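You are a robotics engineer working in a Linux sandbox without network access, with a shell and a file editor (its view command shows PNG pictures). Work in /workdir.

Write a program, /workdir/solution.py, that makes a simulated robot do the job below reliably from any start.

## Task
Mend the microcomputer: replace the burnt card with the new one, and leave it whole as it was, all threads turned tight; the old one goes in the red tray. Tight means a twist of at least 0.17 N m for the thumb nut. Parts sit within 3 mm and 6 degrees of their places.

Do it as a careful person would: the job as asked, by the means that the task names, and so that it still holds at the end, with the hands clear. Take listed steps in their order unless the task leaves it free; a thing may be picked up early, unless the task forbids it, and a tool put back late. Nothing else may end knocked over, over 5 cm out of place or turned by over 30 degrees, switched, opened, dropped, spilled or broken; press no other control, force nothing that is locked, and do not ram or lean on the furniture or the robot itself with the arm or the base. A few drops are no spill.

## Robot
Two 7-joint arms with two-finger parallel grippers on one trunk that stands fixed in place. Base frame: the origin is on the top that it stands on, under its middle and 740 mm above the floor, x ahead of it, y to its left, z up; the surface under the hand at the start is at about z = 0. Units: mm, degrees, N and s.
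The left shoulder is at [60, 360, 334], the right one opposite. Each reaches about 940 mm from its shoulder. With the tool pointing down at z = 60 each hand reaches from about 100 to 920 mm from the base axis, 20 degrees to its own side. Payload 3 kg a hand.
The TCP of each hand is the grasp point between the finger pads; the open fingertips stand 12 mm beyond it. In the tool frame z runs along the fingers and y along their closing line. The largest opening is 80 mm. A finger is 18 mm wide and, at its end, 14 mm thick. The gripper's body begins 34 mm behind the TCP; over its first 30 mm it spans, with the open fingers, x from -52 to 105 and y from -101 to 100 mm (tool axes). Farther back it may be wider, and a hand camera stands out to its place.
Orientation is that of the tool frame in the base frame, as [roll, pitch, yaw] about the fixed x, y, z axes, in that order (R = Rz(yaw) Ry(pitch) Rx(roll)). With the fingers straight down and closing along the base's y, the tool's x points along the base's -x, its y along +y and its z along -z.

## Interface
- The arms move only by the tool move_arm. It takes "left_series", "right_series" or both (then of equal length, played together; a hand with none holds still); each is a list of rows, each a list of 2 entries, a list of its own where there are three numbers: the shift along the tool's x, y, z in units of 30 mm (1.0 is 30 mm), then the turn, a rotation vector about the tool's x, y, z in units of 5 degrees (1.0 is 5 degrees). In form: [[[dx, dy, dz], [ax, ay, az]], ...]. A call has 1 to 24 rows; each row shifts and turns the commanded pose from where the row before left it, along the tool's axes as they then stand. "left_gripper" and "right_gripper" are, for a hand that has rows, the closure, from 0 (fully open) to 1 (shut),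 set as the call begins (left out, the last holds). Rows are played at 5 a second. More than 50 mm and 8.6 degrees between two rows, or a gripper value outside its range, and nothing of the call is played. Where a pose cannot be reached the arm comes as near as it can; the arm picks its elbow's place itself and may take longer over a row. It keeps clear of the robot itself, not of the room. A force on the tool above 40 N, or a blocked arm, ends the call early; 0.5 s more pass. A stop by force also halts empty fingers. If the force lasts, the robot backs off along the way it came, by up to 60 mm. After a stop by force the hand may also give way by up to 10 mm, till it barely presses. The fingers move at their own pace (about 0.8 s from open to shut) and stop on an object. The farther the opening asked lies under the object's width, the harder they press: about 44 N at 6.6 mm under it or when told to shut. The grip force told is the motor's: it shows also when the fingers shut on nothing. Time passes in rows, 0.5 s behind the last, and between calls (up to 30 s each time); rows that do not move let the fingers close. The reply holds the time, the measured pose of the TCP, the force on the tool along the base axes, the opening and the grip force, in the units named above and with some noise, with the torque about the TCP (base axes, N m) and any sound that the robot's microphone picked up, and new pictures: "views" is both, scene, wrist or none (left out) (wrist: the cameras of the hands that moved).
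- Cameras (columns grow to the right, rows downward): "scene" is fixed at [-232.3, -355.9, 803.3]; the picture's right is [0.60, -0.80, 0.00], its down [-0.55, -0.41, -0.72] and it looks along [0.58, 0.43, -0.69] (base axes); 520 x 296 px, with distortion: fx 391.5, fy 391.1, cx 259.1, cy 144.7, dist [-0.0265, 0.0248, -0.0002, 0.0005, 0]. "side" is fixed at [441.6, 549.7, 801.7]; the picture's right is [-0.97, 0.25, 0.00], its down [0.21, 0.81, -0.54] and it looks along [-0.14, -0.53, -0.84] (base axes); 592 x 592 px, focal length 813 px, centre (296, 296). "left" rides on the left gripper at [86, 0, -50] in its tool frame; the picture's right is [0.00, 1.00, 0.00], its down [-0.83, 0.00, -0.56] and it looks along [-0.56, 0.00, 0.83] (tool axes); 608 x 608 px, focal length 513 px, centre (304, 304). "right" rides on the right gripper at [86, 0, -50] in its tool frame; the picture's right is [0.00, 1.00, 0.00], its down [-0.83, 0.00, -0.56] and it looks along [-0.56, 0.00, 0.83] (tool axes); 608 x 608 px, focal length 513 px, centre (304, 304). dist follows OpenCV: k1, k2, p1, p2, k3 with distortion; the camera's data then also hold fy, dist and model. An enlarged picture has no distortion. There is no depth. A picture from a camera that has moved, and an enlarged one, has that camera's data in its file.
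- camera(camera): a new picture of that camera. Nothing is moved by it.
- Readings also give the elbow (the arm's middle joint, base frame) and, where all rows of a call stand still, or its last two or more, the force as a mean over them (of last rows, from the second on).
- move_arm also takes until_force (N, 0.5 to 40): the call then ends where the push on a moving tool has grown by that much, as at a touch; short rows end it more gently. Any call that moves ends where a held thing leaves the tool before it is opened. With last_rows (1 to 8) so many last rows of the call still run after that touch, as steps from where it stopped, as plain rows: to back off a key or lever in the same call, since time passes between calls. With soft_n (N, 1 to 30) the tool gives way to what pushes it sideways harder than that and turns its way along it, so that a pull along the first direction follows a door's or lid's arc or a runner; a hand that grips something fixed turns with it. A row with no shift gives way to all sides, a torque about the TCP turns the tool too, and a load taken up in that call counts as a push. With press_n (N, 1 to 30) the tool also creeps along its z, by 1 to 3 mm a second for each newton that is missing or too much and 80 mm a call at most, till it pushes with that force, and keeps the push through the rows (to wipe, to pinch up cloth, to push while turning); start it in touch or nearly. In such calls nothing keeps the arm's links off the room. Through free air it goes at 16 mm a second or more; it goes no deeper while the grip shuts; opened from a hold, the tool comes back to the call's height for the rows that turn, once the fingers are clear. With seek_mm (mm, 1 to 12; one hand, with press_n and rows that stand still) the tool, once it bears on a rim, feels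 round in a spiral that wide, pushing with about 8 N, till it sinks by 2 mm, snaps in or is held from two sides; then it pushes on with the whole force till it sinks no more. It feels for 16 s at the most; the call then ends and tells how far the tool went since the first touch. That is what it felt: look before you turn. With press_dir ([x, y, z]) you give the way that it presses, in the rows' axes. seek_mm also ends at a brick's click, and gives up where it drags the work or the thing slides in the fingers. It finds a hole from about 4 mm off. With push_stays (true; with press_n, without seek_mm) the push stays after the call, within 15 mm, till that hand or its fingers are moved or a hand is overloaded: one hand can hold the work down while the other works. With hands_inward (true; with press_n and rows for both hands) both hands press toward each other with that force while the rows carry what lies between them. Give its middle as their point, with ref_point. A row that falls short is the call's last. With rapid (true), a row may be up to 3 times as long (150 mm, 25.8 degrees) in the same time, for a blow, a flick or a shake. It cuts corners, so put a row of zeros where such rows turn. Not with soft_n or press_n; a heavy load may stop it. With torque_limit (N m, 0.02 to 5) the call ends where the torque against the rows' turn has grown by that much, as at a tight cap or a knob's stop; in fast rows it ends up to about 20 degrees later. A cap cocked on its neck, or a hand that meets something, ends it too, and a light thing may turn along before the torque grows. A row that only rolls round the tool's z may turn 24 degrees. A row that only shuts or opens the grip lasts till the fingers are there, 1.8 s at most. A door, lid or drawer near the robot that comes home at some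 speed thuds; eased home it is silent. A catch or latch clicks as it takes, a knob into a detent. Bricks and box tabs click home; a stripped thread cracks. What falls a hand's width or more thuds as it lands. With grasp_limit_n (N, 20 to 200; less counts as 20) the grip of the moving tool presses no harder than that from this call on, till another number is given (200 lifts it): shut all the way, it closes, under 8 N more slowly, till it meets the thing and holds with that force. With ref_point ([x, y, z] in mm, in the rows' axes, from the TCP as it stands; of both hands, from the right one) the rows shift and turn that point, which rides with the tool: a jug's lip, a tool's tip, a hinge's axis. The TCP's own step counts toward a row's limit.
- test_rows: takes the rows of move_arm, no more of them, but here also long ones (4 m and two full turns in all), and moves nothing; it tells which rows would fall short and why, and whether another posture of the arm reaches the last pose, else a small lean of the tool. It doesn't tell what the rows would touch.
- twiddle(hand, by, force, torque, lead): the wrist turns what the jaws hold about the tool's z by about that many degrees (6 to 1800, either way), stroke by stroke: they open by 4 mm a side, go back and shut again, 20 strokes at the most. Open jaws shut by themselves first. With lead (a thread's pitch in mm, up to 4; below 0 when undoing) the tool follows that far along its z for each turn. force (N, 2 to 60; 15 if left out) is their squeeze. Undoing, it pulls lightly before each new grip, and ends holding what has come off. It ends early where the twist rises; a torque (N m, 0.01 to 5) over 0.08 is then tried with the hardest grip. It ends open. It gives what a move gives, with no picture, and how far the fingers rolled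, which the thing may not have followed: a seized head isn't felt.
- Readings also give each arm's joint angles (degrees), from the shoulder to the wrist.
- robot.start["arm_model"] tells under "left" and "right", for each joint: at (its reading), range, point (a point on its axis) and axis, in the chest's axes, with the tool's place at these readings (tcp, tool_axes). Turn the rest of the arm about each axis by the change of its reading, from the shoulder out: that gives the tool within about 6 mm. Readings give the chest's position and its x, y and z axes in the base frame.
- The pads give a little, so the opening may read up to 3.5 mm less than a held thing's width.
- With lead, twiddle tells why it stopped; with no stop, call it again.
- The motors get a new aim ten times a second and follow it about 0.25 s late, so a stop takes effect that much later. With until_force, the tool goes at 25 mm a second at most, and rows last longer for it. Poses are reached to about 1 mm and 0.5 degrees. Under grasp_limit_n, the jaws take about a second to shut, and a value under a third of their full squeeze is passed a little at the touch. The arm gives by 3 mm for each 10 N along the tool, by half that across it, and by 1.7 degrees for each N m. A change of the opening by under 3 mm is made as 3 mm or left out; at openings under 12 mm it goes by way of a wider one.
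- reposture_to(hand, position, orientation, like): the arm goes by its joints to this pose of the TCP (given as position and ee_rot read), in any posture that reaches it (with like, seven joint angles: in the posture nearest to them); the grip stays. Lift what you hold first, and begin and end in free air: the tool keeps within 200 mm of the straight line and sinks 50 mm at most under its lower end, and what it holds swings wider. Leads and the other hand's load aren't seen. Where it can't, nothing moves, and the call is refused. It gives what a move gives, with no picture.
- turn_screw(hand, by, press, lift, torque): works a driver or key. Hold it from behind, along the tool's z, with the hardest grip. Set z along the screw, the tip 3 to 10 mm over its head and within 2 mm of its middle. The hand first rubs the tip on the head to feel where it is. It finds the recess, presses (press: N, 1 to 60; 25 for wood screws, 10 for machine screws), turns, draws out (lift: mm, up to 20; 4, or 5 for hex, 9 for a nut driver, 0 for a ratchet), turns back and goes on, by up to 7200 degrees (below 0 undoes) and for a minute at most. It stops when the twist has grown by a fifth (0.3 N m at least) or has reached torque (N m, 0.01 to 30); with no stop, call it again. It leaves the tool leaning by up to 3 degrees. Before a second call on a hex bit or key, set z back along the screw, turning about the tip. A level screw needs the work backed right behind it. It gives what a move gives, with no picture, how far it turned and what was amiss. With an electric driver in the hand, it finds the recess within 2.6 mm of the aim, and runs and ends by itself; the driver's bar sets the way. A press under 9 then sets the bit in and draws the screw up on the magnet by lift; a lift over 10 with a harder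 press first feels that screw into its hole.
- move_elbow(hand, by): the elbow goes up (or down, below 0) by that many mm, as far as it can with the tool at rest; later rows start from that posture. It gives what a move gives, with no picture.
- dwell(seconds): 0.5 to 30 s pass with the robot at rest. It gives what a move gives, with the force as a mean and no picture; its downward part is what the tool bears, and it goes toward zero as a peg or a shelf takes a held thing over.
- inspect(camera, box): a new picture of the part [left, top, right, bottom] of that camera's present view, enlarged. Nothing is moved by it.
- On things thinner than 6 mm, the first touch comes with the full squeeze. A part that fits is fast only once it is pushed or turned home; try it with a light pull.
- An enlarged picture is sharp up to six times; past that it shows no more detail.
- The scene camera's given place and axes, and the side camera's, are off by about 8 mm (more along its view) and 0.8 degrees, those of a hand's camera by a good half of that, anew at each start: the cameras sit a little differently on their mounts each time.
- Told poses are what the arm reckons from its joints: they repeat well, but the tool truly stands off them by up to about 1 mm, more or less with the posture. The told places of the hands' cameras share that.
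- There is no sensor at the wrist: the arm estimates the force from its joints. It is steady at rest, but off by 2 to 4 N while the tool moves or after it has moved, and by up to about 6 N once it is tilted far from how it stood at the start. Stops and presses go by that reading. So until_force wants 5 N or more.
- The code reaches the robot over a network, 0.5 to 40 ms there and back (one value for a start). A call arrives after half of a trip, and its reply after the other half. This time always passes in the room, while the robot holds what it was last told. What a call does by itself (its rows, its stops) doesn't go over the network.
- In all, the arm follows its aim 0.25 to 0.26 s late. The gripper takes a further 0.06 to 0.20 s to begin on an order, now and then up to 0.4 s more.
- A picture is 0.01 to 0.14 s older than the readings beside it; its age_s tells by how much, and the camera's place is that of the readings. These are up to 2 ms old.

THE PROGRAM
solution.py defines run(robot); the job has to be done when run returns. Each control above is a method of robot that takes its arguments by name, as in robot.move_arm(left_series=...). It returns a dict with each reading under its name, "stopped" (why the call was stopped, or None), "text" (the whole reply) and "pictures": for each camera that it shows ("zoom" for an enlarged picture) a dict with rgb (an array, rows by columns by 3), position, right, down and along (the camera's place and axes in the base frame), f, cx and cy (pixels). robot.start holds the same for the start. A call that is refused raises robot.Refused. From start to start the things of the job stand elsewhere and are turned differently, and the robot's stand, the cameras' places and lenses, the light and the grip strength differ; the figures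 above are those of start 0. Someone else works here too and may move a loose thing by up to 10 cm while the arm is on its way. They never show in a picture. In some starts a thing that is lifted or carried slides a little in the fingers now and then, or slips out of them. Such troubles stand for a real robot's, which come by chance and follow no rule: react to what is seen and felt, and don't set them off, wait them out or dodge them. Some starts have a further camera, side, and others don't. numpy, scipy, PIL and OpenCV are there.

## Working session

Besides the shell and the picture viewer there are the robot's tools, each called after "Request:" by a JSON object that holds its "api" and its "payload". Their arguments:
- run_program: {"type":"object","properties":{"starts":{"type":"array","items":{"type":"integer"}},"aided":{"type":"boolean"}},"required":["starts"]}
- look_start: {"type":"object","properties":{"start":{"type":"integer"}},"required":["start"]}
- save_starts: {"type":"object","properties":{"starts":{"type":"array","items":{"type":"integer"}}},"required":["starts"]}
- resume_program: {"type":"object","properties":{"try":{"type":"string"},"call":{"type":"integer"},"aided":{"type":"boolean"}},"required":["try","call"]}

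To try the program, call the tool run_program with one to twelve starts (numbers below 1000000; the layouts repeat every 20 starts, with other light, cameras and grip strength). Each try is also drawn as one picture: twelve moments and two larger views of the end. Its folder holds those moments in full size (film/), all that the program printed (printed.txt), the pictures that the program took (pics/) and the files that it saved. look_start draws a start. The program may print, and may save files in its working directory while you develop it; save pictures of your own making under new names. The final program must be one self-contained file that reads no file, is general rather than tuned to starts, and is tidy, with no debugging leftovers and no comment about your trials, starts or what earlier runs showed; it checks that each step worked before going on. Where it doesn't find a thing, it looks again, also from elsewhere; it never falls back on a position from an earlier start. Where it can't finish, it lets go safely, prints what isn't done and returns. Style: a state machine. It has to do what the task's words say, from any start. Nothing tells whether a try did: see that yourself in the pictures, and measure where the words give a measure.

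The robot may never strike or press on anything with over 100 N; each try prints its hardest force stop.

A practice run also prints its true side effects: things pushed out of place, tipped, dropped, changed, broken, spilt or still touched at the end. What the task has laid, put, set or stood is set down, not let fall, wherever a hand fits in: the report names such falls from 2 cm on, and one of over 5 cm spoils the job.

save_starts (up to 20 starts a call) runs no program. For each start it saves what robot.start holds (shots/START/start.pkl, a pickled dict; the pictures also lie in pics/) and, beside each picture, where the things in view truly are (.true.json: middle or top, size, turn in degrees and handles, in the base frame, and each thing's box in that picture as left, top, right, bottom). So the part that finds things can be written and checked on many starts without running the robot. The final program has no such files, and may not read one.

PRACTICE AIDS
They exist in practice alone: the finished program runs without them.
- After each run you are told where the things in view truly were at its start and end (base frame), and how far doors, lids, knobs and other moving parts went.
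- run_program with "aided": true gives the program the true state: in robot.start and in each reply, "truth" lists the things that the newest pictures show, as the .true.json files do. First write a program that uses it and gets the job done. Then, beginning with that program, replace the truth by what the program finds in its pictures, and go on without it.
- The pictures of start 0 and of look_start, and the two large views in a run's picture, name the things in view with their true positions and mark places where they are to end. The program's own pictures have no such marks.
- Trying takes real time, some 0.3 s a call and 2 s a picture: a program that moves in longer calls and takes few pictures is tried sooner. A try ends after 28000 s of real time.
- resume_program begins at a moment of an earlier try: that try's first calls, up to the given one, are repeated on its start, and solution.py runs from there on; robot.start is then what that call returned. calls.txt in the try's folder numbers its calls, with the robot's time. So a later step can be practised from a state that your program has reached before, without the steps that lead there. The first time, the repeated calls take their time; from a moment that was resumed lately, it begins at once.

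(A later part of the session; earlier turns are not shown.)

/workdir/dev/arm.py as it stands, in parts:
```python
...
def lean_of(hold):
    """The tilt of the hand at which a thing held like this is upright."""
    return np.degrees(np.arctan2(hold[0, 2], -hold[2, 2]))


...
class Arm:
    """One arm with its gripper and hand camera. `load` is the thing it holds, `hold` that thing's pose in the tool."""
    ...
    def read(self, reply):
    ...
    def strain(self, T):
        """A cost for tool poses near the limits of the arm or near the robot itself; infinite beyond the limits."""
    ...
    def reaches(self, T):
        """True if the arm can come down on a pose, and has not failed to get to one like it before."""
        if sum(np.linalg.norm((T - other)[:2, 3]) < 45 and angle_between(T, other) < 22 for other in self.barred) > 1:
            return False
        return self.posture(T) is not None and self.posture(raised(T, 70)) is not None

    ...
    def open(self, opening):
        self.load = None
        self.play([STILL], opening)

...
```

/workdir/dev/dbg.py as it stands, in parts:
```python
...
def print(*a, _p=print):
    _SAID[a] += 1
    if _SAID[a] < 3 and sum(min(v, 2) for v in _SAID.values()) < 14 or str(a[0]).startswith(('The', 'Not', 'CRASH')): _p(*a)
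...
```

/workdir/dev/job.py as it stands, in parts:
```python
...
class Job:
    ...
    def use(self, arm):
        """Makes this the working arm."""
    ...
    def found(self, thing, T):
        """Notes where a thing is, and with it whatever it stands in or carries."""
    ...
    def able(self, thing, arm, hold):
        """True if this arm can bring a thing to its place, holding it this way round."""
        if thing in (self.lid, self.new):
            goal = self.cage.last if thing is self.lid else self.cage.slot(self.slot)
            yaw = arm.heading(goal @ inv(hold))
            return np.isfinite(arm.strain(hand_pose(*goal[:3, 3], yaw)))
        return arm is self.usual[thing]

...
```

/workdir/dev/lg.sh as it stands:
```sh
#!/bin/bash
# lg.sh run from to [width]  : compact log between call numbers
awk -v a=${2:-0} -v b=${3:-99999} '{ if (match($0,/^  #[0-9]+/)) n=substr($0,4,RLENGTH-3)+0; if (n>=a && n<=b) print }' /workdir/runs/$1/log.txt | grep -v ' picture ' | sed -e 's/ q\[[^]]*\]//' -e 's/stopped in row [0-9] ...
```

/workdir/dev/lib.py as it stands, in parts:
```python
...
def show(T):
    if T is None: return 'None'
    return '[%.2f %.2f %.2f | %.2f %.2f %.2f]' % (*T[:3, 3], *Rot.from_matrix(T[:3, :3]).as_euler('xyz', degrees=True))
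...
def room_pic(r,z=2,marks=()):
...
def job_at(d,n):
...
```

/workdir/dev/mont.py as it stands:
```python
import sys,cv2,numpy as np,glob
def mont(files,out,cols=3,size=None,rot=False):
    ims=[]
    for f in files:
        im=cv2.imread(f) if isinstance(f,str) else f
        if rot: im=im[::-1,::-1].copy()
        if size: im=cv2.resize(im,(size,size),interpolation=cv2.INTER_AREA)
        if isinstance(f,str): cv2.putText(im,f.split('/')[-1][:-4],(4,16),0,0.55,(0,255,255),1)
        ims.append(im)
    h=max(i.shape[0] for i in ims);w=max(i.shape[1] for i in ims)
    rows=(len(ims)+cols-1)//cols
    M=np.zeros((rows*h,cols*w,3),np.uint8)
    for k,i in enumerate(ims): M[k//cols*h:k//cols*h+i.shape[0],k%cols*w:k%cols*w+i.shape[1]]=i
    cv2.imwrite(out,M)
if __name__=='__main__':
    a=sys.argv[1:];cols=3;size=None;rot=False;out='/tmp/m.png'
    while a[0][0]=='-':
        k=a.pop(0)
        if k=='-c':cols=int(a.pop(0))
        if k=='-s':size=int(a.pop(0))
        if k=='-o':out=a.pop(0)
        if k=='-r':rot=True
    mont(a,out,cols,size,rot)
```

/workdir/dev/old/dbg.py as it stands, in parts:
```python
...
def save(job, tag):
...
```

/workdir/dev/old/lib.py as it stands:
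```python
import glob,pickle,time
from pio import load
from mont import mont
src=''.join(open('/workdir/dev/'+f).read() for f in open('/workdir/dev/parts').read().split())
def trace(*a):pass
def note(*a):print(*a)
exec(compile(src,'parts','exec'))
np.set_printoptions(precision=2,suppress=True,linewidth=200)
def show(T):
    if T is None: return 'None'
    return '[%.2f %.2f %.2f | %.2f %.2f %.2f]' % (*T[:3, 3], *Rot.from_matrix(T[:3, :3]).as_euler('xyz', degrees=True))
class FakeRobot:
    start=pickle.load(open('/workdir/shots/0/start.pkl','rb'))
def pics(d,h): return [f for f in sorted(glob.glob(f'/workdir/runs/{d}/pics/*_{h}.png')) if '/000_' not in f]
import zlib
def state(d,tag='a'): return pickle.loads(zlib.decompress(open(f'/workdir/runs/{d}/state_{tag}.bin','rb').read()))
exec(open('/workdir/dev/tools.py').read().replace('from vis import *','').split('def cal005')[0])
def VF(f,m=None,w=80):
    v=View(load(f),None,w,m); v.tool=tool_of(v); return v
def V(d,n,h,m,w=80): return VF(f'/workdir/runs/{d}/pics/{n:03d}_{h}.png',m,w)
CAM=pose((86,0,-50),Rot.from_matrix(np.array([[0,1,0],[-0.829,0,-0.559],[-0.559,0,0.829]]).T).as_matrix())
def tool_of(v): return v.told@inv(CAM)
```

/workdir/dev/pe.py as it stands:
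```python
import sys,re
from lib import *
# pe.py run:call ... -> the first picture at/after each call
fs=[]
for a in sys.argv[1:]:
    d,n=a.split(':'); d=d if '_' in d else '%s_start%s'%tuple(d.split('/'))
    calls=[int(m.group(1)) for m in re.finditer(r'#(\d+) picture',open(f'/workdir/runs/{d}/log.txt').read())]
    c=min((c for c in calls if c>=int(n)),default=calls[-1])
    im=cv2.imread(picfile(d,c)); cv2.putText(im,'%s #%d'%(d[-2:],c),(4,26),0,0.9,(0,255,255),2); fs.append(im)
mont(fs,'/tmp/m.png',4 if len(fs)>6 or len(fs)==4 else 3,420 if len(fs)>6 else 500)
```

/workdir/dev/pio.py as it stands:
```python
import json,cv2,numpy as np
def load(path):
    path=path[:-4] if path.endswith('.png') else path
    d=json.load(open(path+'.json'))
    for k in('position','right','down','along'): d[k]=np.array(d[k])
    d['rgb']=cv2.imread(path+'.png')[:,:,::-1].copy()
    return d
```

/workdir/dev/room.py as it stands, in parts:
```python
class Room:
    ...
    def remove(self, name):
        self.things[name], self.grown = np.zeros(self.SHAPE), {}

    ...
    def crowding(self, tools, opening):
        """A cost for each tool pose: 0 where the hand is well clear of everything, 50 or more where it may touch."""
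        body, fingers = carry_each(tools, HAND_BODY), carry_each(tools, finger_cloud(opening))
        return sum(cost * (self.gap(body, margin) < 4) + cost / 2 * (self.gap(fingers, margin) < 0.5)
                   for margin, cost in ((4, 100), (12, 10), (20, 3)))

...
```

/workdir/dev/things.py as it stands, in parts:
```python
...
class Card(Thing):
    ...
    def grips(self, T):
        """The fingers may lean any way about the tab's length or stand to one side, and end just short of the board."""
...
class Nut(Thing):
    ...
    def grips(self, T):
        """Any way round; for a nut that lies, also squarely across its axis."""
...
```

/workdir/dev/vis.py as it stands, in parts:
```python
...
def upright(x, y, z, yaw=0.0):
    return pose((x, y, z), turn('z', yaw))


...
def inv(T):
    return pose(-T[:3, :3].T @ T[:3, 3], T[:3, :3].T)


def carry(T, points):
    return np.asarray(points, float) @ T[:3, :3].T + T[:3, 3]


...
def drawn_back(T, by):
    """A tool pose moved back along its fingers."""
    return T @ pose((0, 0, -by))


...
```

```bash
cd /workdir/dev; grep -E "grip (left|right)|spot|hold \[|TROUBLE|STATE|examine|drag|survey " ../runs/025_start115/log.txt | sed -e 's/\.00\b//g' | awk '/STATE put the new/{f=1} f' | cut -c1-130 | sed -n '1,34p'; echo ...; grep -E "grip (left|right)|spot|hold \[|TROUBLE|STATE|examine|drag" ../runs/025_start115/log.txt | sed -e 's/\.00\b//g' | cut -c1-130 | tail -n 42 | head -22
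```

```text
STATE put the new card in its slot call 206
    examine new card [127.21 170.45  68.  ] 1.29 [127 170.18 74.62 | 1.95 -0.43 4.46]
    grip left 56.3 tight 3 [127.34 165.80 77.04 | 180 -25 94.46]
    hold [3.69 0.06 5.28 | 155.58 -0.06 89.84] lean 24.4 share 0.90
    spot [420 484 0 | 0 0 -60]
    hold [3.40 -0.38 5 | -162.76 0.13 -90.23] lean 17.2 share 0.93
    spot [276 292 0 | 0 0 -165]
    examine new card [272.63 291.98  48.38] 1.29 [287.13 298.36 3.50 | -86.87 -0.31 -71.49]
    grip left 79.7 tight 0 [281.40 296.49 17.11 | 179.66 21.87 18.38]
    hold [9.73 -0.33 7.91 | 123.06 0.94 89.23] lean 56.9 share 0.81
    spot [420 484 0 | 0 0 -60]
    hold [14.48 -1.22 1.95 | 134.15 1.01 88.45] lean 45.8 share 0.85
    spot [420 484 0 | 0 0 -60]
    hold [4.03 -2.34 12.26 | 130.92 0.25 89.69] lean 49.1 share 0.93
    spot [420 468 0 | 0 0 -60]
    hold [11.64 -2.08 3.87 | 134.48 0.46 89.51] lean 45.5 share 0.87
    spot [420 468 0 | 0 0 -60]
    hold [7.16 -1.81 6.76 | 135.09 0.34 89.49] lean 44.9 share 0.83
TROUBLE put the new card in its slot the new card cannot be got into a good grip
    hold [3.85 -1.45 11.61 | 130.18 0.72 88.78] lean 49.8 share 0.95
STATE put the new card in its slot call 321
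    spot [420 468 0 | 0 0 -60]
    hold [12.88 -0.69 2.51 | 134.37 0.51 89.31] lean 45.6 share 0.95
    spot [420 484 0 | 0 0 -60]
    hold [13.49 -1.02 2.36 | 134.37 1.64 87.97] lean 45.6 share 0.85
    spot [420 484 0 | 0 0 -60]
    hold [14.90 -1.05 1.13 | 133.85 0.99 88.71] lean 46.1 share 0.80
    spot [420 484 0 | 0 0 -60]
    hold [15.28 -1.38 0.47 | 133.79 1.30 88.06] lean 46.2 share 0.81
    spot [420 484 0 | 0 0 -60]
    hold [14.94 -0.91 1.03 | 133.76 0.75 89.37] lean 46.2 share 0.80
    spot [420 484 0 | 0 0 -60]
    hold [13 -0.91 3.37 | 133.58 0.23 89.59] lean 46.4 share 0.78
TROUBLE put the new card in its slot the new card cannot be got into a good grip
...
STATE put the new card in its slot call 860
    spot [436 500 0 | 0 0 -60]
    hold [7.98 -0.97 5.54 | 133.15 0.84 88.37] lean 46.8 share 0.93
    spot [436 500 0 | 0 0 -60]
    hold [7.71 -0.31 5.84 | 133.06 0.68 88.81] lean 46.9 share 0.97
    spot [436 500 0 | 0 0 -60]
    hold [8.30 -0.16 5.49 | 133.06 0.47 88.99] lean 46.9 share 0.98
    spot [436 500 0 | 0 0 -60]
    hold [7.24 -0.11 5.70 | 133.06 0.56 89.18] lean 46.9 share 0.95
    spot [436 500 0 | 0 0 -60]
    hold [7.76 -0.41 6.62 | 130.59 0.22 89.57] lean 49.4 share 0.95
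    spot [436 500 0 | 0 0 -60]
    hold [10.52 -0.77 3.15 | 133.08 0.69 88.88] lean 46.9 share 0.84
TROUBLE put the new card in its slot the new card cannot be got into a good grip
    hold [1.34 -0.58 12.21 | 123.87 0.29 89.32] lean 56.1 share 0.97
STATE put the new card in its slot call 937
    spot [436 500 0 | 0 0 -60]
    hold [8.94 -1.60 6.51 | 134.03 0.94 88.63] lean 46.0 share 0.88
    spot [436 516 0 | 0 0 -60]
    hold [4.10 -0.47 6.76 | 179.54 0.09 89.77] lean 0.5 share 0.96
    hold [4.03 -0.06 10.50 | 179.77 -0.02 90.02] lean 0.2 share 0.92
STATE press the new card home call 975
```

```bash
cd /workdir/dev; grep -n -B7 -A5 "over 40\|above 40\|hardest at 40" ../runs/025_start114/log.txt | sed -e 's/ q\[[^]]*\]//' | cut -c1-260 | head -40; grep -B6 "TROUBLE" ../runs/025_start114/log.txt | cut -c1-150
```

```text
396-    refit cage [227.58 -8.98 105.00 | 0.00 0.00 -0.32] share 0.95 [0.77]
397-    AT cage [227.6  -9.   58. ] yaw -0.3 tilt 0.0
398-  #225 t401.1 R go<settle<insert p[227.7 1.7 148.8] y89.6 F[-3.0, 2.1, 1.7] T-0.04 w35.1 
399-  #226 t401.9 R go<settle<insert p[228.4 1.0 146.9] y89.6 F[-2.4, 1.7, 2.2] T0.07 w35.1 
400-  #227 t402.6 R go<settle<insert p[228.2 2.2 144.4] y90.2 F[-2.9, 1.4, 1.1] T-0.01 w35.1 
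401-  #228 t407.6 R feel<insert p[228.2 1.5 106.5] y89.8 F[-2.4, 2.5, -1.3] T0.05 w35.1 stopped in row 22 (right hand): the force on the tool changed by as much as was asked; the commanded pose now lies on the row's line, as far along as the tool got
402-STATE press the new card home call 228
403:  #229 t408.6 R seat p[228.0 1.5 101.9] y89.6 F[-4.0, 3.6, -4.2] T0.19 w35.1 heard: snap | stops so far: 1, the hardest at 40 N | stopped in row 3 (right hand): the force on the tool passed its limit at 40 N (the readings are from after the stop); the comm
404:  #230 t409.8 R seat p[227.2 1.0 110.1] y89.7 F[-1.5, 2.3, -16.3] T-0.12 w35.1 stops so far: 1, the hardest at 40 N
405-    AT new card [226.4   4.6  73.3] yaw -0.4 tilt 0.0
406:  #231 t411.2 R open<release<seat p[226.9 1.0 110.6] y89.6 F[-3.4, 0.9, -1.6] T-0.16 w50.0 stops so far: 1, the hardest at 40 N
407:  #232 t412.6 R go<release<seat p[228.6 -6.6 155.5] y89.7 F[-1.4, 0.9, 1.3] T0.01 w50.0 stops so far: 1, the hardest at 40 N
408:  #233 t414.3 R travel<see_cage<seat p[227.2 -8.7 165.3] y89.6 F[-3.8, 0.7, 1.4] T-0.11 w50.0 stops so far: 1, the hardest at 40 N
409-  #234 picture {'camera': 'right'}
410-    refit cage [226.50 -8.76 105.00 | 0.00 0.00 -1.12] share 0.98 [0.83]
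411-    refit cage [226.50 -8.76 105.00 | 0.00 0.00 -1.12] share 0.98 [0.83]
412-    refit cage [226.50 -8.76 105.00 | 0.00 0.00 -1.12] share 0.98 [0.83]
413-    refit cage [226.50 -8.76 105.00 | 0.00 0.00 -1.12] share 0.98 [0.83]
--
418-    refit cage [230.14 -11.22 105.00 | 0.00 0.00 -16.99] share 0.33 [0.67]
419-    refit cage [222.79 -10.60 105.00 | 0.00 0.00 14.00] share 0.30 [0.66]
420-    AT cage [226.5  -8.8  58. ] yaw -1.1 tilt 0.0
421-    seated True [0.03 -0.53 0.53 | 0.00 0.18 0.00] 0.9838709677419355
422-    AT new card [226.7   4.7  66.1] yaw -1.1 tilt 0.2
423-STATE put the lid on call 234
424-    grip left 1.0 tight 0 [435.83 275.24 17.72 | 180.00 0.00 105.20]
425:  #235 t416.9 R travel<withdraw<use p[225.9 -8.4 360.0] y89.1 F[-1.9, -0.8, -0.1] T-0.04 w50.0 stops so far: 1, the hardest at 40 N
426:  #236 t420.3 R swing<stand_by<withdraw p[439.5 -359.7 399.8] y0.2 F[-1.8, 2.1, 0.0] T-0.04 w50.0 stops so far: 1, the hardest at 40 N
427:  #237 t423.5 R swing<stand_by<withdraw p[110.6 -947.7 399.9] y-85.2 F[-0.7, 2.7, 3.4] T0.06 w50.0 stops so far: 1, the hardest at 40 N
428:  #238 t426.6 L swing<use<see_cage p[439.3 359.9 400.0] y0.0 F[0.2, 1.4, 1.6] T-0.01 w80.0 stops so far: 1, the hardest at 40 N
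429:  #239 t429.2 L swing<use<see_cage p[226.0 -8.3 359.5] y-91.0 F[1.1, 2.1, 1.3] T0.01 w80.0 stops so far: 1, the hardest at 40 N
430:  #240 t430.9 L travel<see_cage<close p[225.9 -9.9 165.7] y-91.3 F[0.2, 0.6, 1.2] T0.2 w80.0 stops so far: 1, the hardest at 40 N
431-  #241 picture {'camera': 'left'}
432-    refit cage [225.91 -9.20 105.00 | 0.00 0.00 -0.97] share 0.97 [0.87]
433-    refit cage [225.91 -9.20 105.00 | 0.00 0.00 -0.97] share 0.97 [0.87]
434-    refit cage [225.91 -9.21 105.00 | 0.00 0.00 -0.98] share 0.97 [0.87]
435-    refit cage [225.91 -9.20 105.00 | 0.00 0.00 -0.97] share 0.97 [0.87]
--
440-    refit cage [221.84 -7.04 105.00 | 0.00 0.00 -22.99] share 0.20 [0.7]
441-    refit cage [312.89 -105.98 105.00 | 0.00 0.00 38.24] share 0.21 [0.58]
  #344 t605.8 R swing<use<take p[439.6 -359.6 399.8] y-0.3 F[-1.7, 1.1, -1.9] T-0.02 w50.0 q[0, -32, 0, 140, 0, 72, 0] stops so far: 1, the hardest at
  #345 t609.1 R swing<use<take p[225.2 -11.2 359.8] y87.7 F[-2.3, 2.2, 2.5] T0.06 w50.0 q[63, -29, 1, 144, 0, 66, -23] stops so far: 1, the hardest at
  #346 t613.1 R travel<take<fetch p[260.3 151.1 151.0] y225.4 F[-1.8, 1.1, -0.2] T0.05 w36.1 q[67, 15, 0, 127, 0, 37, -156] stops so far: 1, the harde
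  #347 t614.6 R go<travel<take p[260.1 150.1 63.4] y224.6 F[-0.7, 1.5, 0.7] T0.11 w36.1 q[69, 26, 0, 127, 0, 25, -156] stops so far: 1, the hardest at
  #348 picture {'camera': 'right'}
    refit left nut [260.65 150.18 17.44 | 0.00 0.00 -44.88] share 0.00 [0.13]
TROUBLE set the left nut on its stud the left nut is not where it was
```

```bash
cd /workdir/dev; ./lg.sh 025_start115 218 232 200 | grep -v "in hand"; sed -e 's/\.00\b//g' ../runs/025_start115/log.txt | grep -E "^  #(29[0-9]|30[0-2]|96[0-9]) " | cut -c1-200 | grep -v picture; cat > t10.py <<'EOF'
from lib import *
job=job_at('025_start115',206); c=job.new
job.found(c,upright(127,170.18,74.62,4.46))
cv2.imwrite('/tmp/m.png',room_pic(job.room,2))
tools=np.reshape(c.grips(c.T),(-1,4,4)); job.room.remove(c.name)
cr=np.maximum(*(job.room.crowding(drawn_back(tools, back), c.opening) for back in (0, 25)))
for T,k in zip(tools,cr):
    h=inv(T)@c.T
    if abs(carry(inv(h),(0,0,c.depth))[1])<1 and abs(lean_of(h))<26 and job.able(c,job.right,h):
        w=T[:3,3]-207*T[:3,2]
        print(show(T),'lean %.0f'%lean_of(h),k,job.right.strain(T).round(),job.left.strain(T).round(),'other %.0f'%np.linalg.norm(w[:2]-(60,360)),job.right.reaches(T))
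EOF
./py < t10.py
```

```text
#218 t412.9 R swing<stand_by<withdraw p[111.6 -948.3 399.7] y-84.9 F[1.2, 0.3, 0.2] T0.09 w80.0 hardest press of base, trunk or arm so far: 43 N | stops so far: 2
#219 t416.9 L swing<use<take p[439.9 359.9 400.0] y0.1 F[1.6, -0.2, -0.5] T-0.22 w80.0 hardest press of base, trunk or arm so far: 43 N | stops so far: 2
#220 t419.6 L swing<use<take p[179.5 -11.8 360.4] y-89.6 F[1.3, -0.1, 0.8] T-0.09 w80.0 hardest press of base, trunk or arm so far: 43 N | stops so far: 2
#221 t421.9 L travel<take<fetch p[128.5 146.8 149.1] y-85.5 F[1.7, 0.3, -0.6] T-0.03 w50.0 hardest press of base, trunk or arm so far: 43 N | stops so far: 2
#222 t422.8 L go<travel<take p[129.3 147.0 117.9] y-85.5 F[1.7, 0.0, 1.0] T0.08 w50.0 hardest press of base, trunk or arm so far: 43 N | stops so far: 2
refit new card [128.17 170.01 75.47 | 0.68 -0.21 4.37] share 1 [0.67]
AT new card [128.2 170.   40.5] yaw 4.4 tilt 0.0
#224 t423.7 L go<grasp<take p[128.9 150.4 109.7] y-85.5 F[1.8, 1.1, 1.4] T0.07 w50.0 hardest press of base, trunk or arm so far: 43 N | stops so far: 2
#225 t425.4 L feel<grasp<take p[128.9 162.9 82.9] y-85.9 F[2.5, 2.1, 2.5] T0.13 w50.0 hardest press of base, trunk or arm so far: 43 N | stops so far: 2
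#226 t426.7 L feel<grasp<take p[129.1 164.9 78.0] y-85.9 F[1.5, -0.4, 0.2] T0.1 w50.0 hardest press of base, trunk or arm so far: 43 N | stops so far: 2
#227 t428.1 L shut<grasp<take p[129.1 164.9 78.0] y-85.9 F[0.9, -0.4, 0.6] T0.09 w35.0 hardest press of base, trunk or arm so far: 43 N | stops so far: 2
#228 t432.2 L feel<lift<take p[128.7 166.2 123.9] y-85.9 F[2.2, 0.4, 0.4] T-0.06 w35.0 hardest press of base, trunk or arm so far: 43 N | stops so far: 2
hold [3.69 0.06 5.28 | 155.58 -0.06 89.84] lean 24.4 share 0.90
AT new card [128.3 172.   85.7] yaw 4.3 tilt 0.5
spot [420 484 0 | 0 0 -60]
routes [ 451.  331. 1031. 1382. 1413. 1380.  914.  339.  351.  446.  940. 1425. 1453. 1412.  403.  463.  466.]
#230 t433.3 L go<rise<travel p[128.8 166.6 142.2] y-85.9 F[2.2, -0.2, -1.3] T0.04 w35.0 hardest press of base, trunk or arm so far: 43 N | stops so far: 2
#231 t438.8 L travel<touch_bench<pivot p[384.9 428.8 113.4] y-60.1 F[0.9, -0.5, 0.0] T-0.05 w35.0 hardest press of base, trunk or arm so far: 43 N | stops so far: 2
#232 t439.9 L travel<touch_bench<pivot p[419.1 484.9 113.3] y-59.6 F[0.5, 0.0, 0.6] T-0.12 w35.0 hardest press of base, trunk or arm so far: 43 N | stops so far: 2
  #290 t539.7 L shut<pivot<fetch p[420.4 482.2 46.6] y-60.1 F[1.1, 1.3, 0.8] T-0.19 w35.0 q[-62, 18, 33, 154, -46, 14, -44] hardest press of base, trunk or arm so far: 43 N | stops so far: 2
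  #291 t541.0 L go<pivot<fetch p[420.6 482.2 66.9] y-60.1 F[1.2, -1.1, -1.2] T-0.18 w35.0 q[-68, 14, 41, 156, -37, 15, -51] hardest press of base, trunk or arm so far: 43 N | stops so far: 2
  #293 t542.4 L go<rise<travel p[420.6 482.1 104.8] y-60.1 F[0.6, -1.1, -0.2] T-0.24 w35.0 q[-83, 3, 62, 159, -9, 19, -72] hardest press of base, trunk or arm so far: 43 N | stops so far: 2
  #294 t544.9 L travel<touch_bench<pivot p[419.5 467.3 115.8] y-60.2 F[3.4, 0.0, 1.5] T0.17 w35.0 q[-54, 20, 54, 142, -58, 76, -15] hardest press of base, trunk or arm so far: 43 N | stops so far: 2
  #295 t545.8 L raise_elbow<travel<touch_bench p[419.6 467.2 115.8] y-60.1 F[1.9, 0.8, -0.2] T0.1 w35.0 q[-49, 18, 48, 142, -56, 73, -16] left hand out of reach, approached as far as the arm can: row 
  #296 t546.9 L go<descend<travel p[420.3 468.5 104.9] y-59.7 F[1.0, 2.1, 1.2] T0.23 w35.0 q[-48, 20, 47, 141, -58, 74, -15] hardest press of base, trunk or arm so far: 43 N | stops so far: 2
  #297 t548.2 L feel<lower<touch_bench p[419.9 468.1 85.3] y-60.2 F[2.4, 0.7, 1.2] T0.27 w35.0 q[-46, 24, 45, 140, -61, 74, -12] hardest press of base, trunk or arm so far: 43 N | stops so far: 2
  #298 t552.0 L feel<lower<touch_bench p[420.3 467.3 67.4] y-60.1 F[0.9, 0.4, 2.6] T0.07 w35.0 q[-44, 27, 43, 139, -63, 74, -10] hardest press of base, trunk or arm so far: 43 N | stops so far: 2
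  #299 t553.5 L pivot<fetch<insert p[419.1 468.0 65.8] y-60.0 F[0.3, 0.7, 0.3] T-0.05 w35.3 q[-51, 23, 45, 144, -62, 61, -13] hardest press of base, trunk or arm so far: 43 N | stops so far: 2
  #300 t555.0 L pivot<fetch<insert p[418.0 469.9 61.6] y-60.0 F[0.6, 1.2, 0.6] T-0.07 w35.3 q[-57, 20, 45, 147, -61, 49, -17] hardest press of base, trunk or arm so far: 43 N | stops so far: 2
  #301 t556.6 L pivot<fetch<insert p[417.4 471.4 57.1] y-59.7 F[0.6, 1.1, 0.8] T-0.08 w35.3 q[-63, 18, 45, 150, -61, 37, -22] hardest press of base, trunk or arm so far: 43 N | stops so far: 2
  #302 t558.1 L pivot<fetch<insert p[416.1 473.3 51.1] y-60.0 F[-0.4, -0.9, -1.5] T-0.06 w35.3 q[-69, 19, 45, 152, -60, 27, -28] hardest press of base, trunk or arm so far: 43 N | stops so far: 2
  #960 t1505.7 L shut<pivot<fetch p[435.1 520.5 75.4] y-60.0 F[-1.1, -3.2, 11.1] T-0.18 w35.0 q[-74, 16, 44, 152, -35, 19, -57] hardest press of base, trunk or arm so far: 43 N | stops so far: 2
  #961 t1507.0 L go<pivot<fetch p[433.3 520.8 92.1] y-59.9 F[1.0, -1.0, 0.8] T-0.22 w35.0 q[-80, 12, 51, 153, -27, 20, -63] hardest press of base, trunk or arm so far: 43 N | stops so far: 2
  #963 t1507.9 L go<rise<travel p[433.9 520.8 117.0] y-59.9 F[-1.5, -1.4, -0.2] T-0.27 w35.0 q[-89, 5, 63, 154, -11, 23, -74] hardest press of base, trunk or arm so far: 43 N | stops so far: 2
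  #964 t1513.2 L travel<insert p[332.6 195.6 339.8] y-89.9 F[-0.5, -0.5, -0.3] T-0.06 w35.0 q[-17, -57, 40, 153, 33, 78, -90] hardest press of base, trunk or arm so far: 43 N | stops so far: 2
  #965 t1516.5 L travel<insert p[177.8 -0.9 205.5] y-89.8 F[1.0, -0.7, 1.7] T-0.12 w34.8 q[0, -56, 74, 152, 60, 67, -61] hardest press of base, trunk or arm so far: 43 N | stops so far: 2
  #966 t1518.3 L raise_elbow<travel<insert p[178.7 -1.1 206.0] y-89.7 F[1.1, -1.1, 2.0] T-0.03 w34.8 q[37, -20, 36, 157, 18, 41, -31] left hand out of reach, approached as far as the arm can: row 1 | 
  #967 t1519.3 L go<descend<travel p[179.9 -0.8 197.1] y-89.8 F[-0.6, -2.0, 1.9] T-0.07 w34.8 q[36, -19, 37, 157, 18, 39, -31] hardest press of base, trunk or arm so far: 43 N | stops so far: 2
  #969 t1522.5 L go<descend<insert p[180.3 -1.6 157.6] y-89.8 F[-1.1, -2.4, 2.6] T-0.23 w34.8 q[33, -10, 40, 158, 13, 31, -27] hardest press of base, trunk or arm so far: 43 N | stops so far: 2
[127.34 165.80 77.04 | 180.00 25.00 -85.54] lean -25 113.0 10.0 inf other 291 True
[127.28 166.63 77.24 | 180.00 20.00 -85.54] lean -20 113.0 4.0 inf other 274 True
[127.21 167.50 77.08 | 180.00 15.00 -85.54] lean -15 113.0 3.0 inf other 256 True
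[127.14 168.38 77.17 | 180.00 10.00 -85.54] lean -10 113.0 7.0 inf other 238 True
[127.07 169.28 77.14 | 180.00 5.00 -85.54] lean -5 113.0 11.0 inf other 220 True
[127.00 170.18 77.02 | 180.00 0.00 -85.54] lean -0 13.0 inf inf other 201 False
[126.93 171.08 77.14 | 180.00 -5.00 -85.54] lean 5 113.0 inf inf other 183 False
[126.86 171.98 77.17 | 180.00 -10.00 -85.54] lean 10 113.0 inf inf other 165 False
[126.79 172.86 77.08 | 180.00 -15.00 -85.54] lean 15 113.0 inf inf other 148 False
[126.72 173.73 77.24 | 180.00 -20.00 -85.54] lean 20 113.0 inf inf other 131 False
[126.66 174.56 77.04 | 180.00 -25.00 -85.54] lean 25 113.0 inf inf other 115 False
```

View /tmp/m.png

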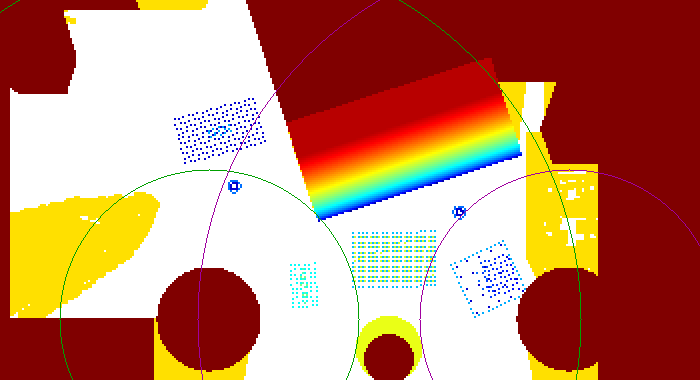

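```bash
cd /workdir/dev; grep -c "hardest press" ../runs/0{17,18,19,20,21,22,23,25}_start*/log.txt | grep -v ":0"; grep -m1 -B12 -A3 "hardest press" ../runs/025_start115/log.txt | grep -v picture | cut -c1-230; grep -H -E "grip (left|right).*\[12[0-9]\.[0-9]* 1[67]" ../runs/0*_start{15,35,55,75,95}/log.txt 2>/dev/null | cut -c1-150
```

```text
../runs/025_start115/log.txt:1056
../runs/025_start121/log.txt:374
../runs/025_start129/log.txt:360
  #0 t0.0 L __init__<__init__<develop p[477.6 84.2 361.5] y0.0 F[0.0, 0.0, 0.0] T0.0 w80.0 q[48, -9, -14, 124, -2, 64, 35] 
  #0 t0.0 R __init__<__init__<develop p[566.2 -300.7 366.5] y0.0 F[0.0, 0.0, 0.0] T0.0 w80.0 q[2, -7, 4, 122, 0, 65, 6] 
STATE survey the bench call 0
  #1 t1.0 L go<rise<survey p[477.8 84.6 400.1] y0.0 F[1.4, -1.1, -0.5] T-0.13 w80.0 q[47, -10, -13, 120, -2, 70, 35] 
  #2 t1.7 R go<rise<survey p[566.0 -300.7 399.9] y0.0 F[2.7, -0.2, -1.5] T-0.05 w80.0 q[2, -9, 4, 118, 0, 70, 6] 
  #3 t3.1 R swing<stand_by<survey p[439.7 -359.5 399.7] y0.0 F[2.0, 0.3, 1.8] T-0.03 w80.0 q[0, -32, 0, 140, 0, 72, 0] 
  #4 t7.0 R swing<stand_by<survey p[112.5 -947.5 399.5] y-85.1 F[-0.8, -0.3, 0.2] T-0.05 w80.0 q[-85, 5, 0, 102, 0, 72, 0] 
  #5 t9.3 L swing<survey p[410.0 450.2 430.1] y-0.1 F[0.8, -0.4, 1.8] T-0.25 w80.0 q[-9, -13, 0, 116, -6, 109, -10] 
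  #7 t11.0 L swing<survey p[474.3 308.0 433.9] y0.9 F[1.9, 1.2, 0.9] T-0.08 w80.0 q[-2, -3, 7, 105, 3, 110, 6] the left wrist leant on something, up to 187 N | hardest press of base, trunk or arm so far: 43 N | stops so far: 1 | s
  #9 t12.7 L swing<survey p[269.6 159.7 429.4] y-0.0 F[0.1, 1.9, -0.9] T-0.1 w80.0 q[29, -30, 1, 132, 17, 106, 30] the left wrist leant on something, up to 14 N | hardest press of base, trunk or arm so far: 43 N | stops so far: 1
../runs/017_start55/log.txt:    grip right 17.4 [127.53 170.74 78.35 | 180.00 0.00 -85.49]
../runs/017_start55/log.txt:    grip left 53.0 [127.88 166.36 78.37 | 180.00 -25.00 94.51]
```

```bash
cd /workdir/dev; for s in 115 121 129; do grep -E "leant" ../runs/025_start$s/log.txt | cut -c1-420; done; grep -c leant ../runs/0{17,18,19,20,21,22,23,25}_start*/log.txt | grep -v ":0"; python pe.py 025/115:6 025/115:8 025/121:8; grep -E "^  #(21[5-9]|22[0-9]) " ../runs/017_start55/log.txt | head -0; grep -A12 "grip right 17.4" ../runs/017_start55/log.txt | cut -c1-250
```

```text
  #7 t11.0 L swing<survey p[474.3 308.0 433.9] y0.9 F[1.9, 1.2, 0.9] T-0.08 w80.0 q[-2, -3, 7, 105, 3, 110, 6] the left wrist leant on something, up to 187 N | hardest press of base, trunk or arm so far: 43 N | stops so far: 1 | stopped (left hand): the arm was blocked; the commanded pose is now the measured one
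  #9 t12.7 L swing<survey p[269.6 159.7 429.4] y-0.0 F[0.1, 1.9, -0.9] T-0.1 w80.0 q[29, -30, 1, 132, 17, 106, 30] the left wrist leant on something, up to 14 N | hardest press of base, trunk or arm so far: 43 N | stops so far: 1
  #169 t310.3 L feel<lower<touch_bench p[436.1 341.0 27.6] y-74.9 F[2.0, 0.6, 0.7] T-0.08 w13.9 q[29, 19, -17, 154, 40, 8, -101] the left forearm leant on something, up to 4 N | hardest press of base, trunk or arm so far: 43 N | stops so far: 1
  #7 t9.6 L swing<survey p[476.4 301.0 432.9] y0.6 F[0.7, -1.0, -2.5] T0.03 w80.0 q[-2, -3, 8, 105, 3, 110, 6] the left wrist leant on something, up to 169 N | head pan, tilt: [-36.8, 68.8] | hardest press of base, trunk or arm so far: 39 N | stops so far: 1 | stopped (left hand): the arm was blocked; the commanded pose is now the measured one
  #9 t11.4 L swing<survey p[269.6 159.8 430.0] y0.1 F[0.8, 0.8, 0.9] T0.14 w80.0 q[29, -30, 1, 132, 17, 106, 30] the left wrist leant on something, up to 12 N | head pan, tilt: [-36.8, 68.8] | hardest press of base, trunk or arm so far: 39 N | stops so far: 1
  #265 t497.8 L go<travel<take p[436.9 515.8 61.4] y-89.8 F[-1.9, 1.3, 0.0] T0.07 w34.3 q[28, 19, -42, 151, 43, 18, -143] the left forearm leant on something, up to 5 N | head pan, tilt: [-36.8, 68.8] | hardest press of base, trunk or arm so far: 39 N | stops so far: 1
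  #267 t498.9 L go<grasp<take p[437.3 514.7 52.7] y-89.9 F[0.9, 0.1, 0.5] T0.06 w34.3 q[26, 21, -39, 150, 46, 18, -146] the left forearm leant on something, up to 9 N | head pan, tilt: [-36.8, 68.8] | hardest press of base, trunk or arm so far: 39 N | stops so far: 1
  #268 t500.6 L feel<grasp<take p[436.4 515.0 23.1] y-90.4 F[-2.4, 0.8, 0.5] T0.12 w34.3 q[20, 26, -32, 147, 54, 17, -152] the left forearm leant on something, up to 7 N | head pan, tilt: [-36.8, 68.8] | hardest press of base, trunk or arm so far: 39 N | stops so far: 1
  #7 t10.7 L swing<survey p[463.8 306.4 431.8] y0.8 F[1.4, 1.2, -0.2] T0.13 w79.9 q[-2, -5, 7, 108, 3, 109, 6] the left wrist leant on something, up to 170 N | hardest press of base, trunk or arm so far: 38 N | stops so far: 1 | stopped (left hand): the arm was blocked; the commanded pose is now the measured one
  #169 t310.6 L feel<lower<touch_bench p[451.9 356.2 18.2] y-89.8 F[-0.3, 1.0, 0.5] T0.0 w13.9 q[28, 23, -18, 151, 45, 9, -123] the left forearm leant on something, up to 7 N | hardest press of base, trunk or arm so far: 38 N | stops so far: 1 | stopped in row 11 (left hand): the force on the tool changed by as much as was asked; the commanded pose now lies on the row's line, as far along as the tool got
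../runs/017_start55/log.txt:1
../runs/019_start78/log.txt:2
../runs/023_start101/log.txt:2
../runs/023_start109/log.txt:1
../runs/025_start115/log.txt:3
../runs/025_start118/log.txt:3
../runs/025_start121/log.txt:5
../runs/025_start129/log.txt:2
    grip right 17.4 [127.53 170.74 78.35 | 180.00 0.00 -85.49]
  #219 t381.0 R travel<take<fetch p[194.6 193.2 216.0] y37.0 F[-3.1, 1.1, -2.3] T0.02 w51.9 q[79, 26, -10, 98, 20, 83, 24] right hand out of reach, approached as far as the arm can: row 5 (row 5: the arm would meet the other arm; short by 44.0 mm and
  #220 t383.8 R travel<take<fetch p[216.1 199.7 184.8] y20.0 F[-2.9, -0.2, -0.9] T-0.14 w51.9 q[73, 32, -9, 95, 32, 85, 31] 
TROUBLE put the new card in its slot the right hand did not get where it was sent
  #221 t387.1 R travel<back_off p[178.8 -10.4 279.4] y90.3 F[-1.7, -0.3, -0.6] T0.02 w51.9 q[82, -28, -11, 154, -7, 53, -13] 
  #222 t388.2 R swing<back_off p[179.5 -10.9 300.1] y90.1 F[-2.6, -0.7, -0.9] T-0.11 w51.9 q[69, -29, 1, 153, 0, 56, -19] 
STATE put the new card in its slot call 222
    grip left 53.0 [127.88 166.36 78.37 | 180.00 -25.00 94.51]
  #223 t389.3 R travel<withdraw<use p[179.4 -11.1 359.9] y90.1 F[-2.3, -0.2, 0.3] T-0.01 w51.9 q[69, -33, 1, 146, 0, 66, -19] 
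  #224 t392.0 R swing<stand_by<withdraw p[439.7 -360.5 400.1] y0.0 F[0.6, 0.5, -1.5] T0.05 w51.9 q[0, -32, 0, 139, 0, 72, 0] 
  #225 t395.3 R swing<stand_by<withdraw p[110.8 -947.8 399.9] y-84.8 F[-1.6, 1.0, 0.1] T0.1 w51.9 q[-86, 5, 1, 102, 0, 72, 0] 
  #226 t398.4 L swing<use<take p[439.8 359.4 400.4] y-0.1 F[0.8, 1.8, 0.9] T0.0 w79.9 q[0, -32, 0, 139, 0, 72, 0] 
  #227 t401.2 L swing<use<take p[179.1 -10.1 360.2] y-89.7 F[0.6, 2.3, 0.5] T0.03 w79.9 q[71, -29, 0, 143, 0, 65, -17] 
```

View /workdir/runs/025_start115/film.png

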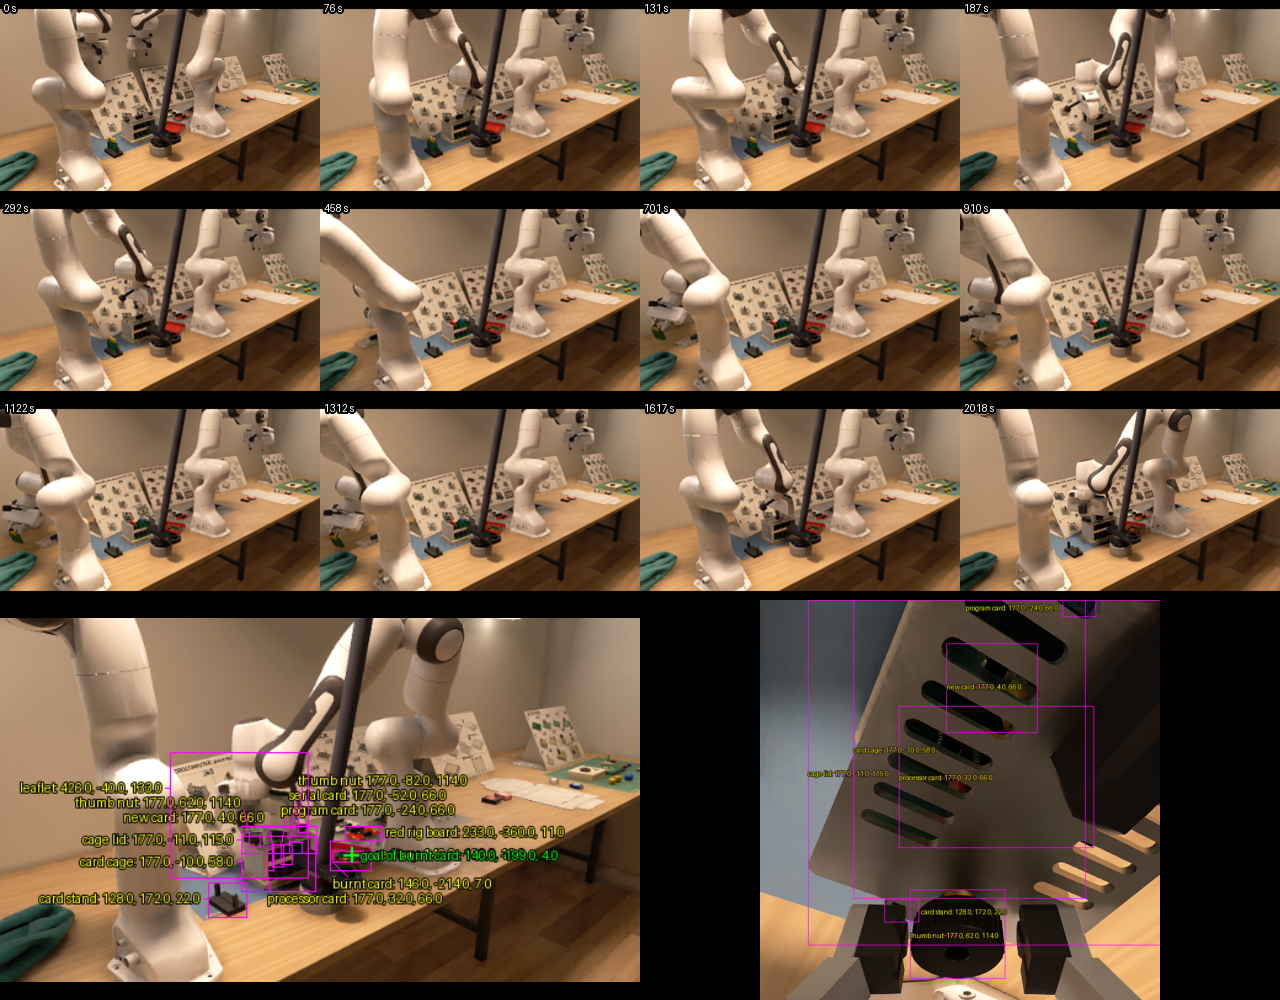

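```bash
cd /workdir/dev; grep -H leant ../runs/0*_start*/log.txt | grep -v "swing<survey" | sed -e 's/.*runs.//' -e 's/.log.txt://' -e 's/F\[[^]]*\] T[^ ]* //' -e 's/| .*//' | cut -c1-210; cat > t10.py <<'EOF'
from lib import *
A={'L':Arm(FakeRobot,'left'),'R':Arm(FakeRobot,'right')}
rows=[]
for f in sorted(glob.glob('/workdir/runs/0[12]?_start*/log.txt')):
    if f.split('/')[-2][:3]<'017': continue
    for l in open(f):
        m=re.match(r'\s+#\d+ t\S+ ([LR]) \S+ p\[(\S+) (\S+) (\S+)\] y(\S+) .* q\[([^]]*)\]',l)
        if m:
            q=np.array(m.group(6).split(','),float)
            rows.append((m.group(1)=='L',*q,'forearm leant' in l))
R=np.array(rows,float); np.save('/tmp/q.npy',R)
import matplotlib; matplotlib.use('Agg'); import matplotlib.pyplot as plt
fig,ax=plt.subplots(1,2,figsize=(11,5))
for a,k in zip(ax,(1,0)):
    r=R[(R[:,0]==k)&(R[:,6]<40)]; a.scatter(r[:,7],r[:,6],c=r[:,5],s=5,cmap='coolwarm',vmin=-60,vmax=60); b=r[r[:,8]>0]; a.scatter(b[:,7],b[:,6],c='k',marker='x'); a.set_xlabel('q7'); a.set_ylabel('q6')
plt.savefig('/tmp/m.png',dpi=90)
EOF
./py < t10.py
```

```text
013_start28  #38 t60.4 L feel<all<guarded p[369.9 330.1 38.2] y-20.0 0.03, -0.02] w34.2 g0 q[-4, 44, 15, 116, -15, 96, 4] the left forearm leant on something, up to 22 N 
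014_start41  #164 t289.1 L feel<descend<travel p[445.0 506.7 45.3] y44.7 w13.9 q[7, 18, -21, 150, 30, 13, 1] the left forearm leant on something, up to 5 N
014_start41  #166 t290.7 L feel<descend<lower p[445.2 506.7 23.7] y44.6 w13.9 q[2, 22, -16, 149, 34, 10, -2] the left forearm leant on something, up to 7 N
014_start41  #167 t292.9 L feel<lower<park p[445.2 507.1 18.3] y44.7 w13.9 q[1, 23, -14, 148, 35, 9, -3] the left forearm leant on something, up to 4 N 
014_start58  #166 t287.4 L feel<descend<lower p[480.5 519.1 22.6] y-30.2 w13.7 q[5, 26, -20, 142, 35, 15, -76] the left forearm leant on something, up to 4 N
014_start58  #167 t289.5 L feel<lower<park p[480.6 518.1 16.9] y-30.2 w13.7 q[4, 27, -18, 142, 36, 14, -77] the left forearm leant on something, up to 5 N 
017_start55  #159 t264.1 L travel<touch_bench<put_down p[421.3 338.1 44.3] y-75.1 w13.9 q[36, 15, -23, 158, 36, 9, -98] the left forearm leant on something, up to 6 N
019_start78  #162 t304.7 L feel<lower<touch_bench p[484.3 531.9 26.9] y-89.8 w13.7 q[11, 27, -26, 140, 40, 18, -141] the left forearm leant on something, up to 9 N
019_start78  #163 t307.6 L feel<lower<touch_bench p[483.8 531.7 17.4] y-90.3 w13.7 q[9, 29, -24, 139, 42, 17, -143] the left forearm leant on something, up to 5 N 
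023_start101  #162 t300.6 L feel<lower<touch_bench p[435.4 516.2 26.8] y-89.8 w13.8 q[12, 23, -25, 149, 45, 13, -145] the left forearm leant on something, up to 7 N
023_start101  #163 t303.4 L feel<lower<touch_bench p[436.1 516.6 17.5] y-89.8 w13.8 q[9, 25, -22, 148, 48, 12, -147] the left forearm leant on something, up to 5 N 
023_start109  #162 t294.3 L feel<lower<touch_bench p[451.5 356.3 17.5] y-90.0 w13.9 q[27, 23, -17, 151, 45, 9, -123] the left forearm leant on something, up to 6 N 
025_start115  #169 t310.3 L feel<lower<touch_bench p[436.1 341.0 27.6] y-74.9 w13.9 q[29, 19, -17, 154, 40, 8, -101] the left forearm leant on something, up to 4 N 
025_start118  #168 t316.0 L go<descend<travel p[484.3 532.3 47.7] y-90.2 w13.9 q[15, 24, -30, 141, 37, 20, -139] the left forearm leant on something, up to 4 N
025_start118  #169 t317.5 L feel<lower<touch_bench p[483.4 532.2 26.8] y-89.8 w13.9 q[10, 27, -25, 140, 41, 17, -142] the left forearm leant on something, up to 9 N
025_start118  #170 t320.1 L feel<lower<touch_bench p[483.6 532.3 18.3] y-90.2 w13.9 q[10, 29, -24, 140, 42, 17, -143] the left forearm leant on something, up to 7 N 
025_start121  #265 t497.8 L go<travel<take p[436.9 515.8 61.4] y-89.8 w34.3 q[28, 19, -42, 151, 43, 18, -143] the left forearm leant on something, up to 5 N 
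025_start121  #267 t498.9 L go<grasp<take p[437.3 514.7 52.7] y-89.9 w34.3 q[26, 21, -39, 150, 46, 18, -146] the left forearm leant on something, up to 9 N 
025_start121  #268 t500.6 L feel<grasp<take p[436.4 515.0 23.1] y-90.4 w34.3 q[20, 26, -32, 147, 54, 17, -152] the left forearm leant on something, up to 7 N 
025_start129  #169 t310.6 L feel<lower<touch_bench p[451.9 356.2 18.2] y-89.8 w13.9 q[28, 23, -18, 151, 45, 9, -123] the left forearm leant on something, up to 7 N Traceback (most recent call last):
  File "/workdir/dev/_t.py", line 13, in <module>
    import matplotlib; matplotlib.use('Agg'); import matplotlib.pyplot as plt
    ^^^^^^^^^^^^^^^^^
ModuleNotFoundError: No module named 'matplotlib'
```

```bash
cd /workdir/dev; python - <<'EOF'
import glob,re
for f in sorted(glob.glob('/workdir/runs/0[12]?_start*/log.txt')):
    d=f.split('/')[-2]
    L=open(f).read().split('\n'); lean=None; seq=[]; n=0
    for l in L:
        m=re.match(r'\s+hold (\[.*\]) lean (\S+)',l)
        p=re.match(r'\s+#(\d+) t\S+ ([LR]) pivot<\S+ p\[(\S+) (\S+) (\S+)\] y(\S+) F\[\S+ \S+ (\S+)\]',l)
        if p: seq.append(p)
        if m:
            if seq and n<3: print(d,seq[0].group(1,2,3,4),'lean',lean,'->',m.group(2),' z/F',' '.join('%s/%s'%s.group(5,7) for s in seq)); n+=1
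            lean=m.group(2); seq=[]
EOF
ls ../runs/025_start115/state_* | sed -n 9,14p
```

```text
017_start55 ('243', 'L', '436.9', '486.7') lean 24.4 -> 32.6  z/F 72.1/7.7 70.8/1.6 67.8/1.9
017_start55 ('253', 'L', '436.0', '485.1') lean 32.6 -> 20.5  z/F 72.2/7.7 72.1/7.0 69.3/0.9
017_start55 ('263', 'L', '435.9', '486.8') lean 20.5 -> 23.8  z/F 71.8/9.0 69.4/5.2
022_start85 ('312', 'L', '339.8', '211.7') lean -44.6 -> -33.2  z/F 69.1/6.1 70.3/9.1 68.8/3.8 65.8/0.1
022_start85 ('324', 'L', '340.3', '210.9') lean -33.2 -> -11.5  z/F 70.3/8.3 71.5/11.0 71.9/0.8
022_start85 ('442', 'L', '516.3', '499.0') lean -45.5 -> -26.2  z/F 68.3/7.9 69.9/7.9 70.2/6.3 67.9/3.1
022_start96 ('335', 'R', '307.5', '309.7') lean -45.2 -> -4.9  z/F 69.4/7.7 70.8/8.0 71.9/8.9 72.6/8.4
025_start115 ('236', 'L', '419.2', '485.4') lean 24.4 -> 17.2  z/F 72.0/8.4 71.5/6.3 70.2/6.4
025_start115 ('273', 'L', '419.2', '483.9') lean 56.9 -> 45.8  z/F 67.1/1.3 63.8/0.7 59.7/-1.6 52.6/0.6 41.7/0.2
025_start115 ('286', 'L', '420.5', '483.6') lean 45.8 -> 49.1  z/F 63.9/0.8 60.4/-2.1 51.9/1.6 46.7/0.7
../runs/025_start115/state_0200.bin
../runs/025_start115/state_0206.bin
../runs/025_start115/state_0321.bin
../runs/025_start115/state_0398.bin
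../runs/025_start115/state_0476.bin
../runs/025_start115/state_0552.bin
```

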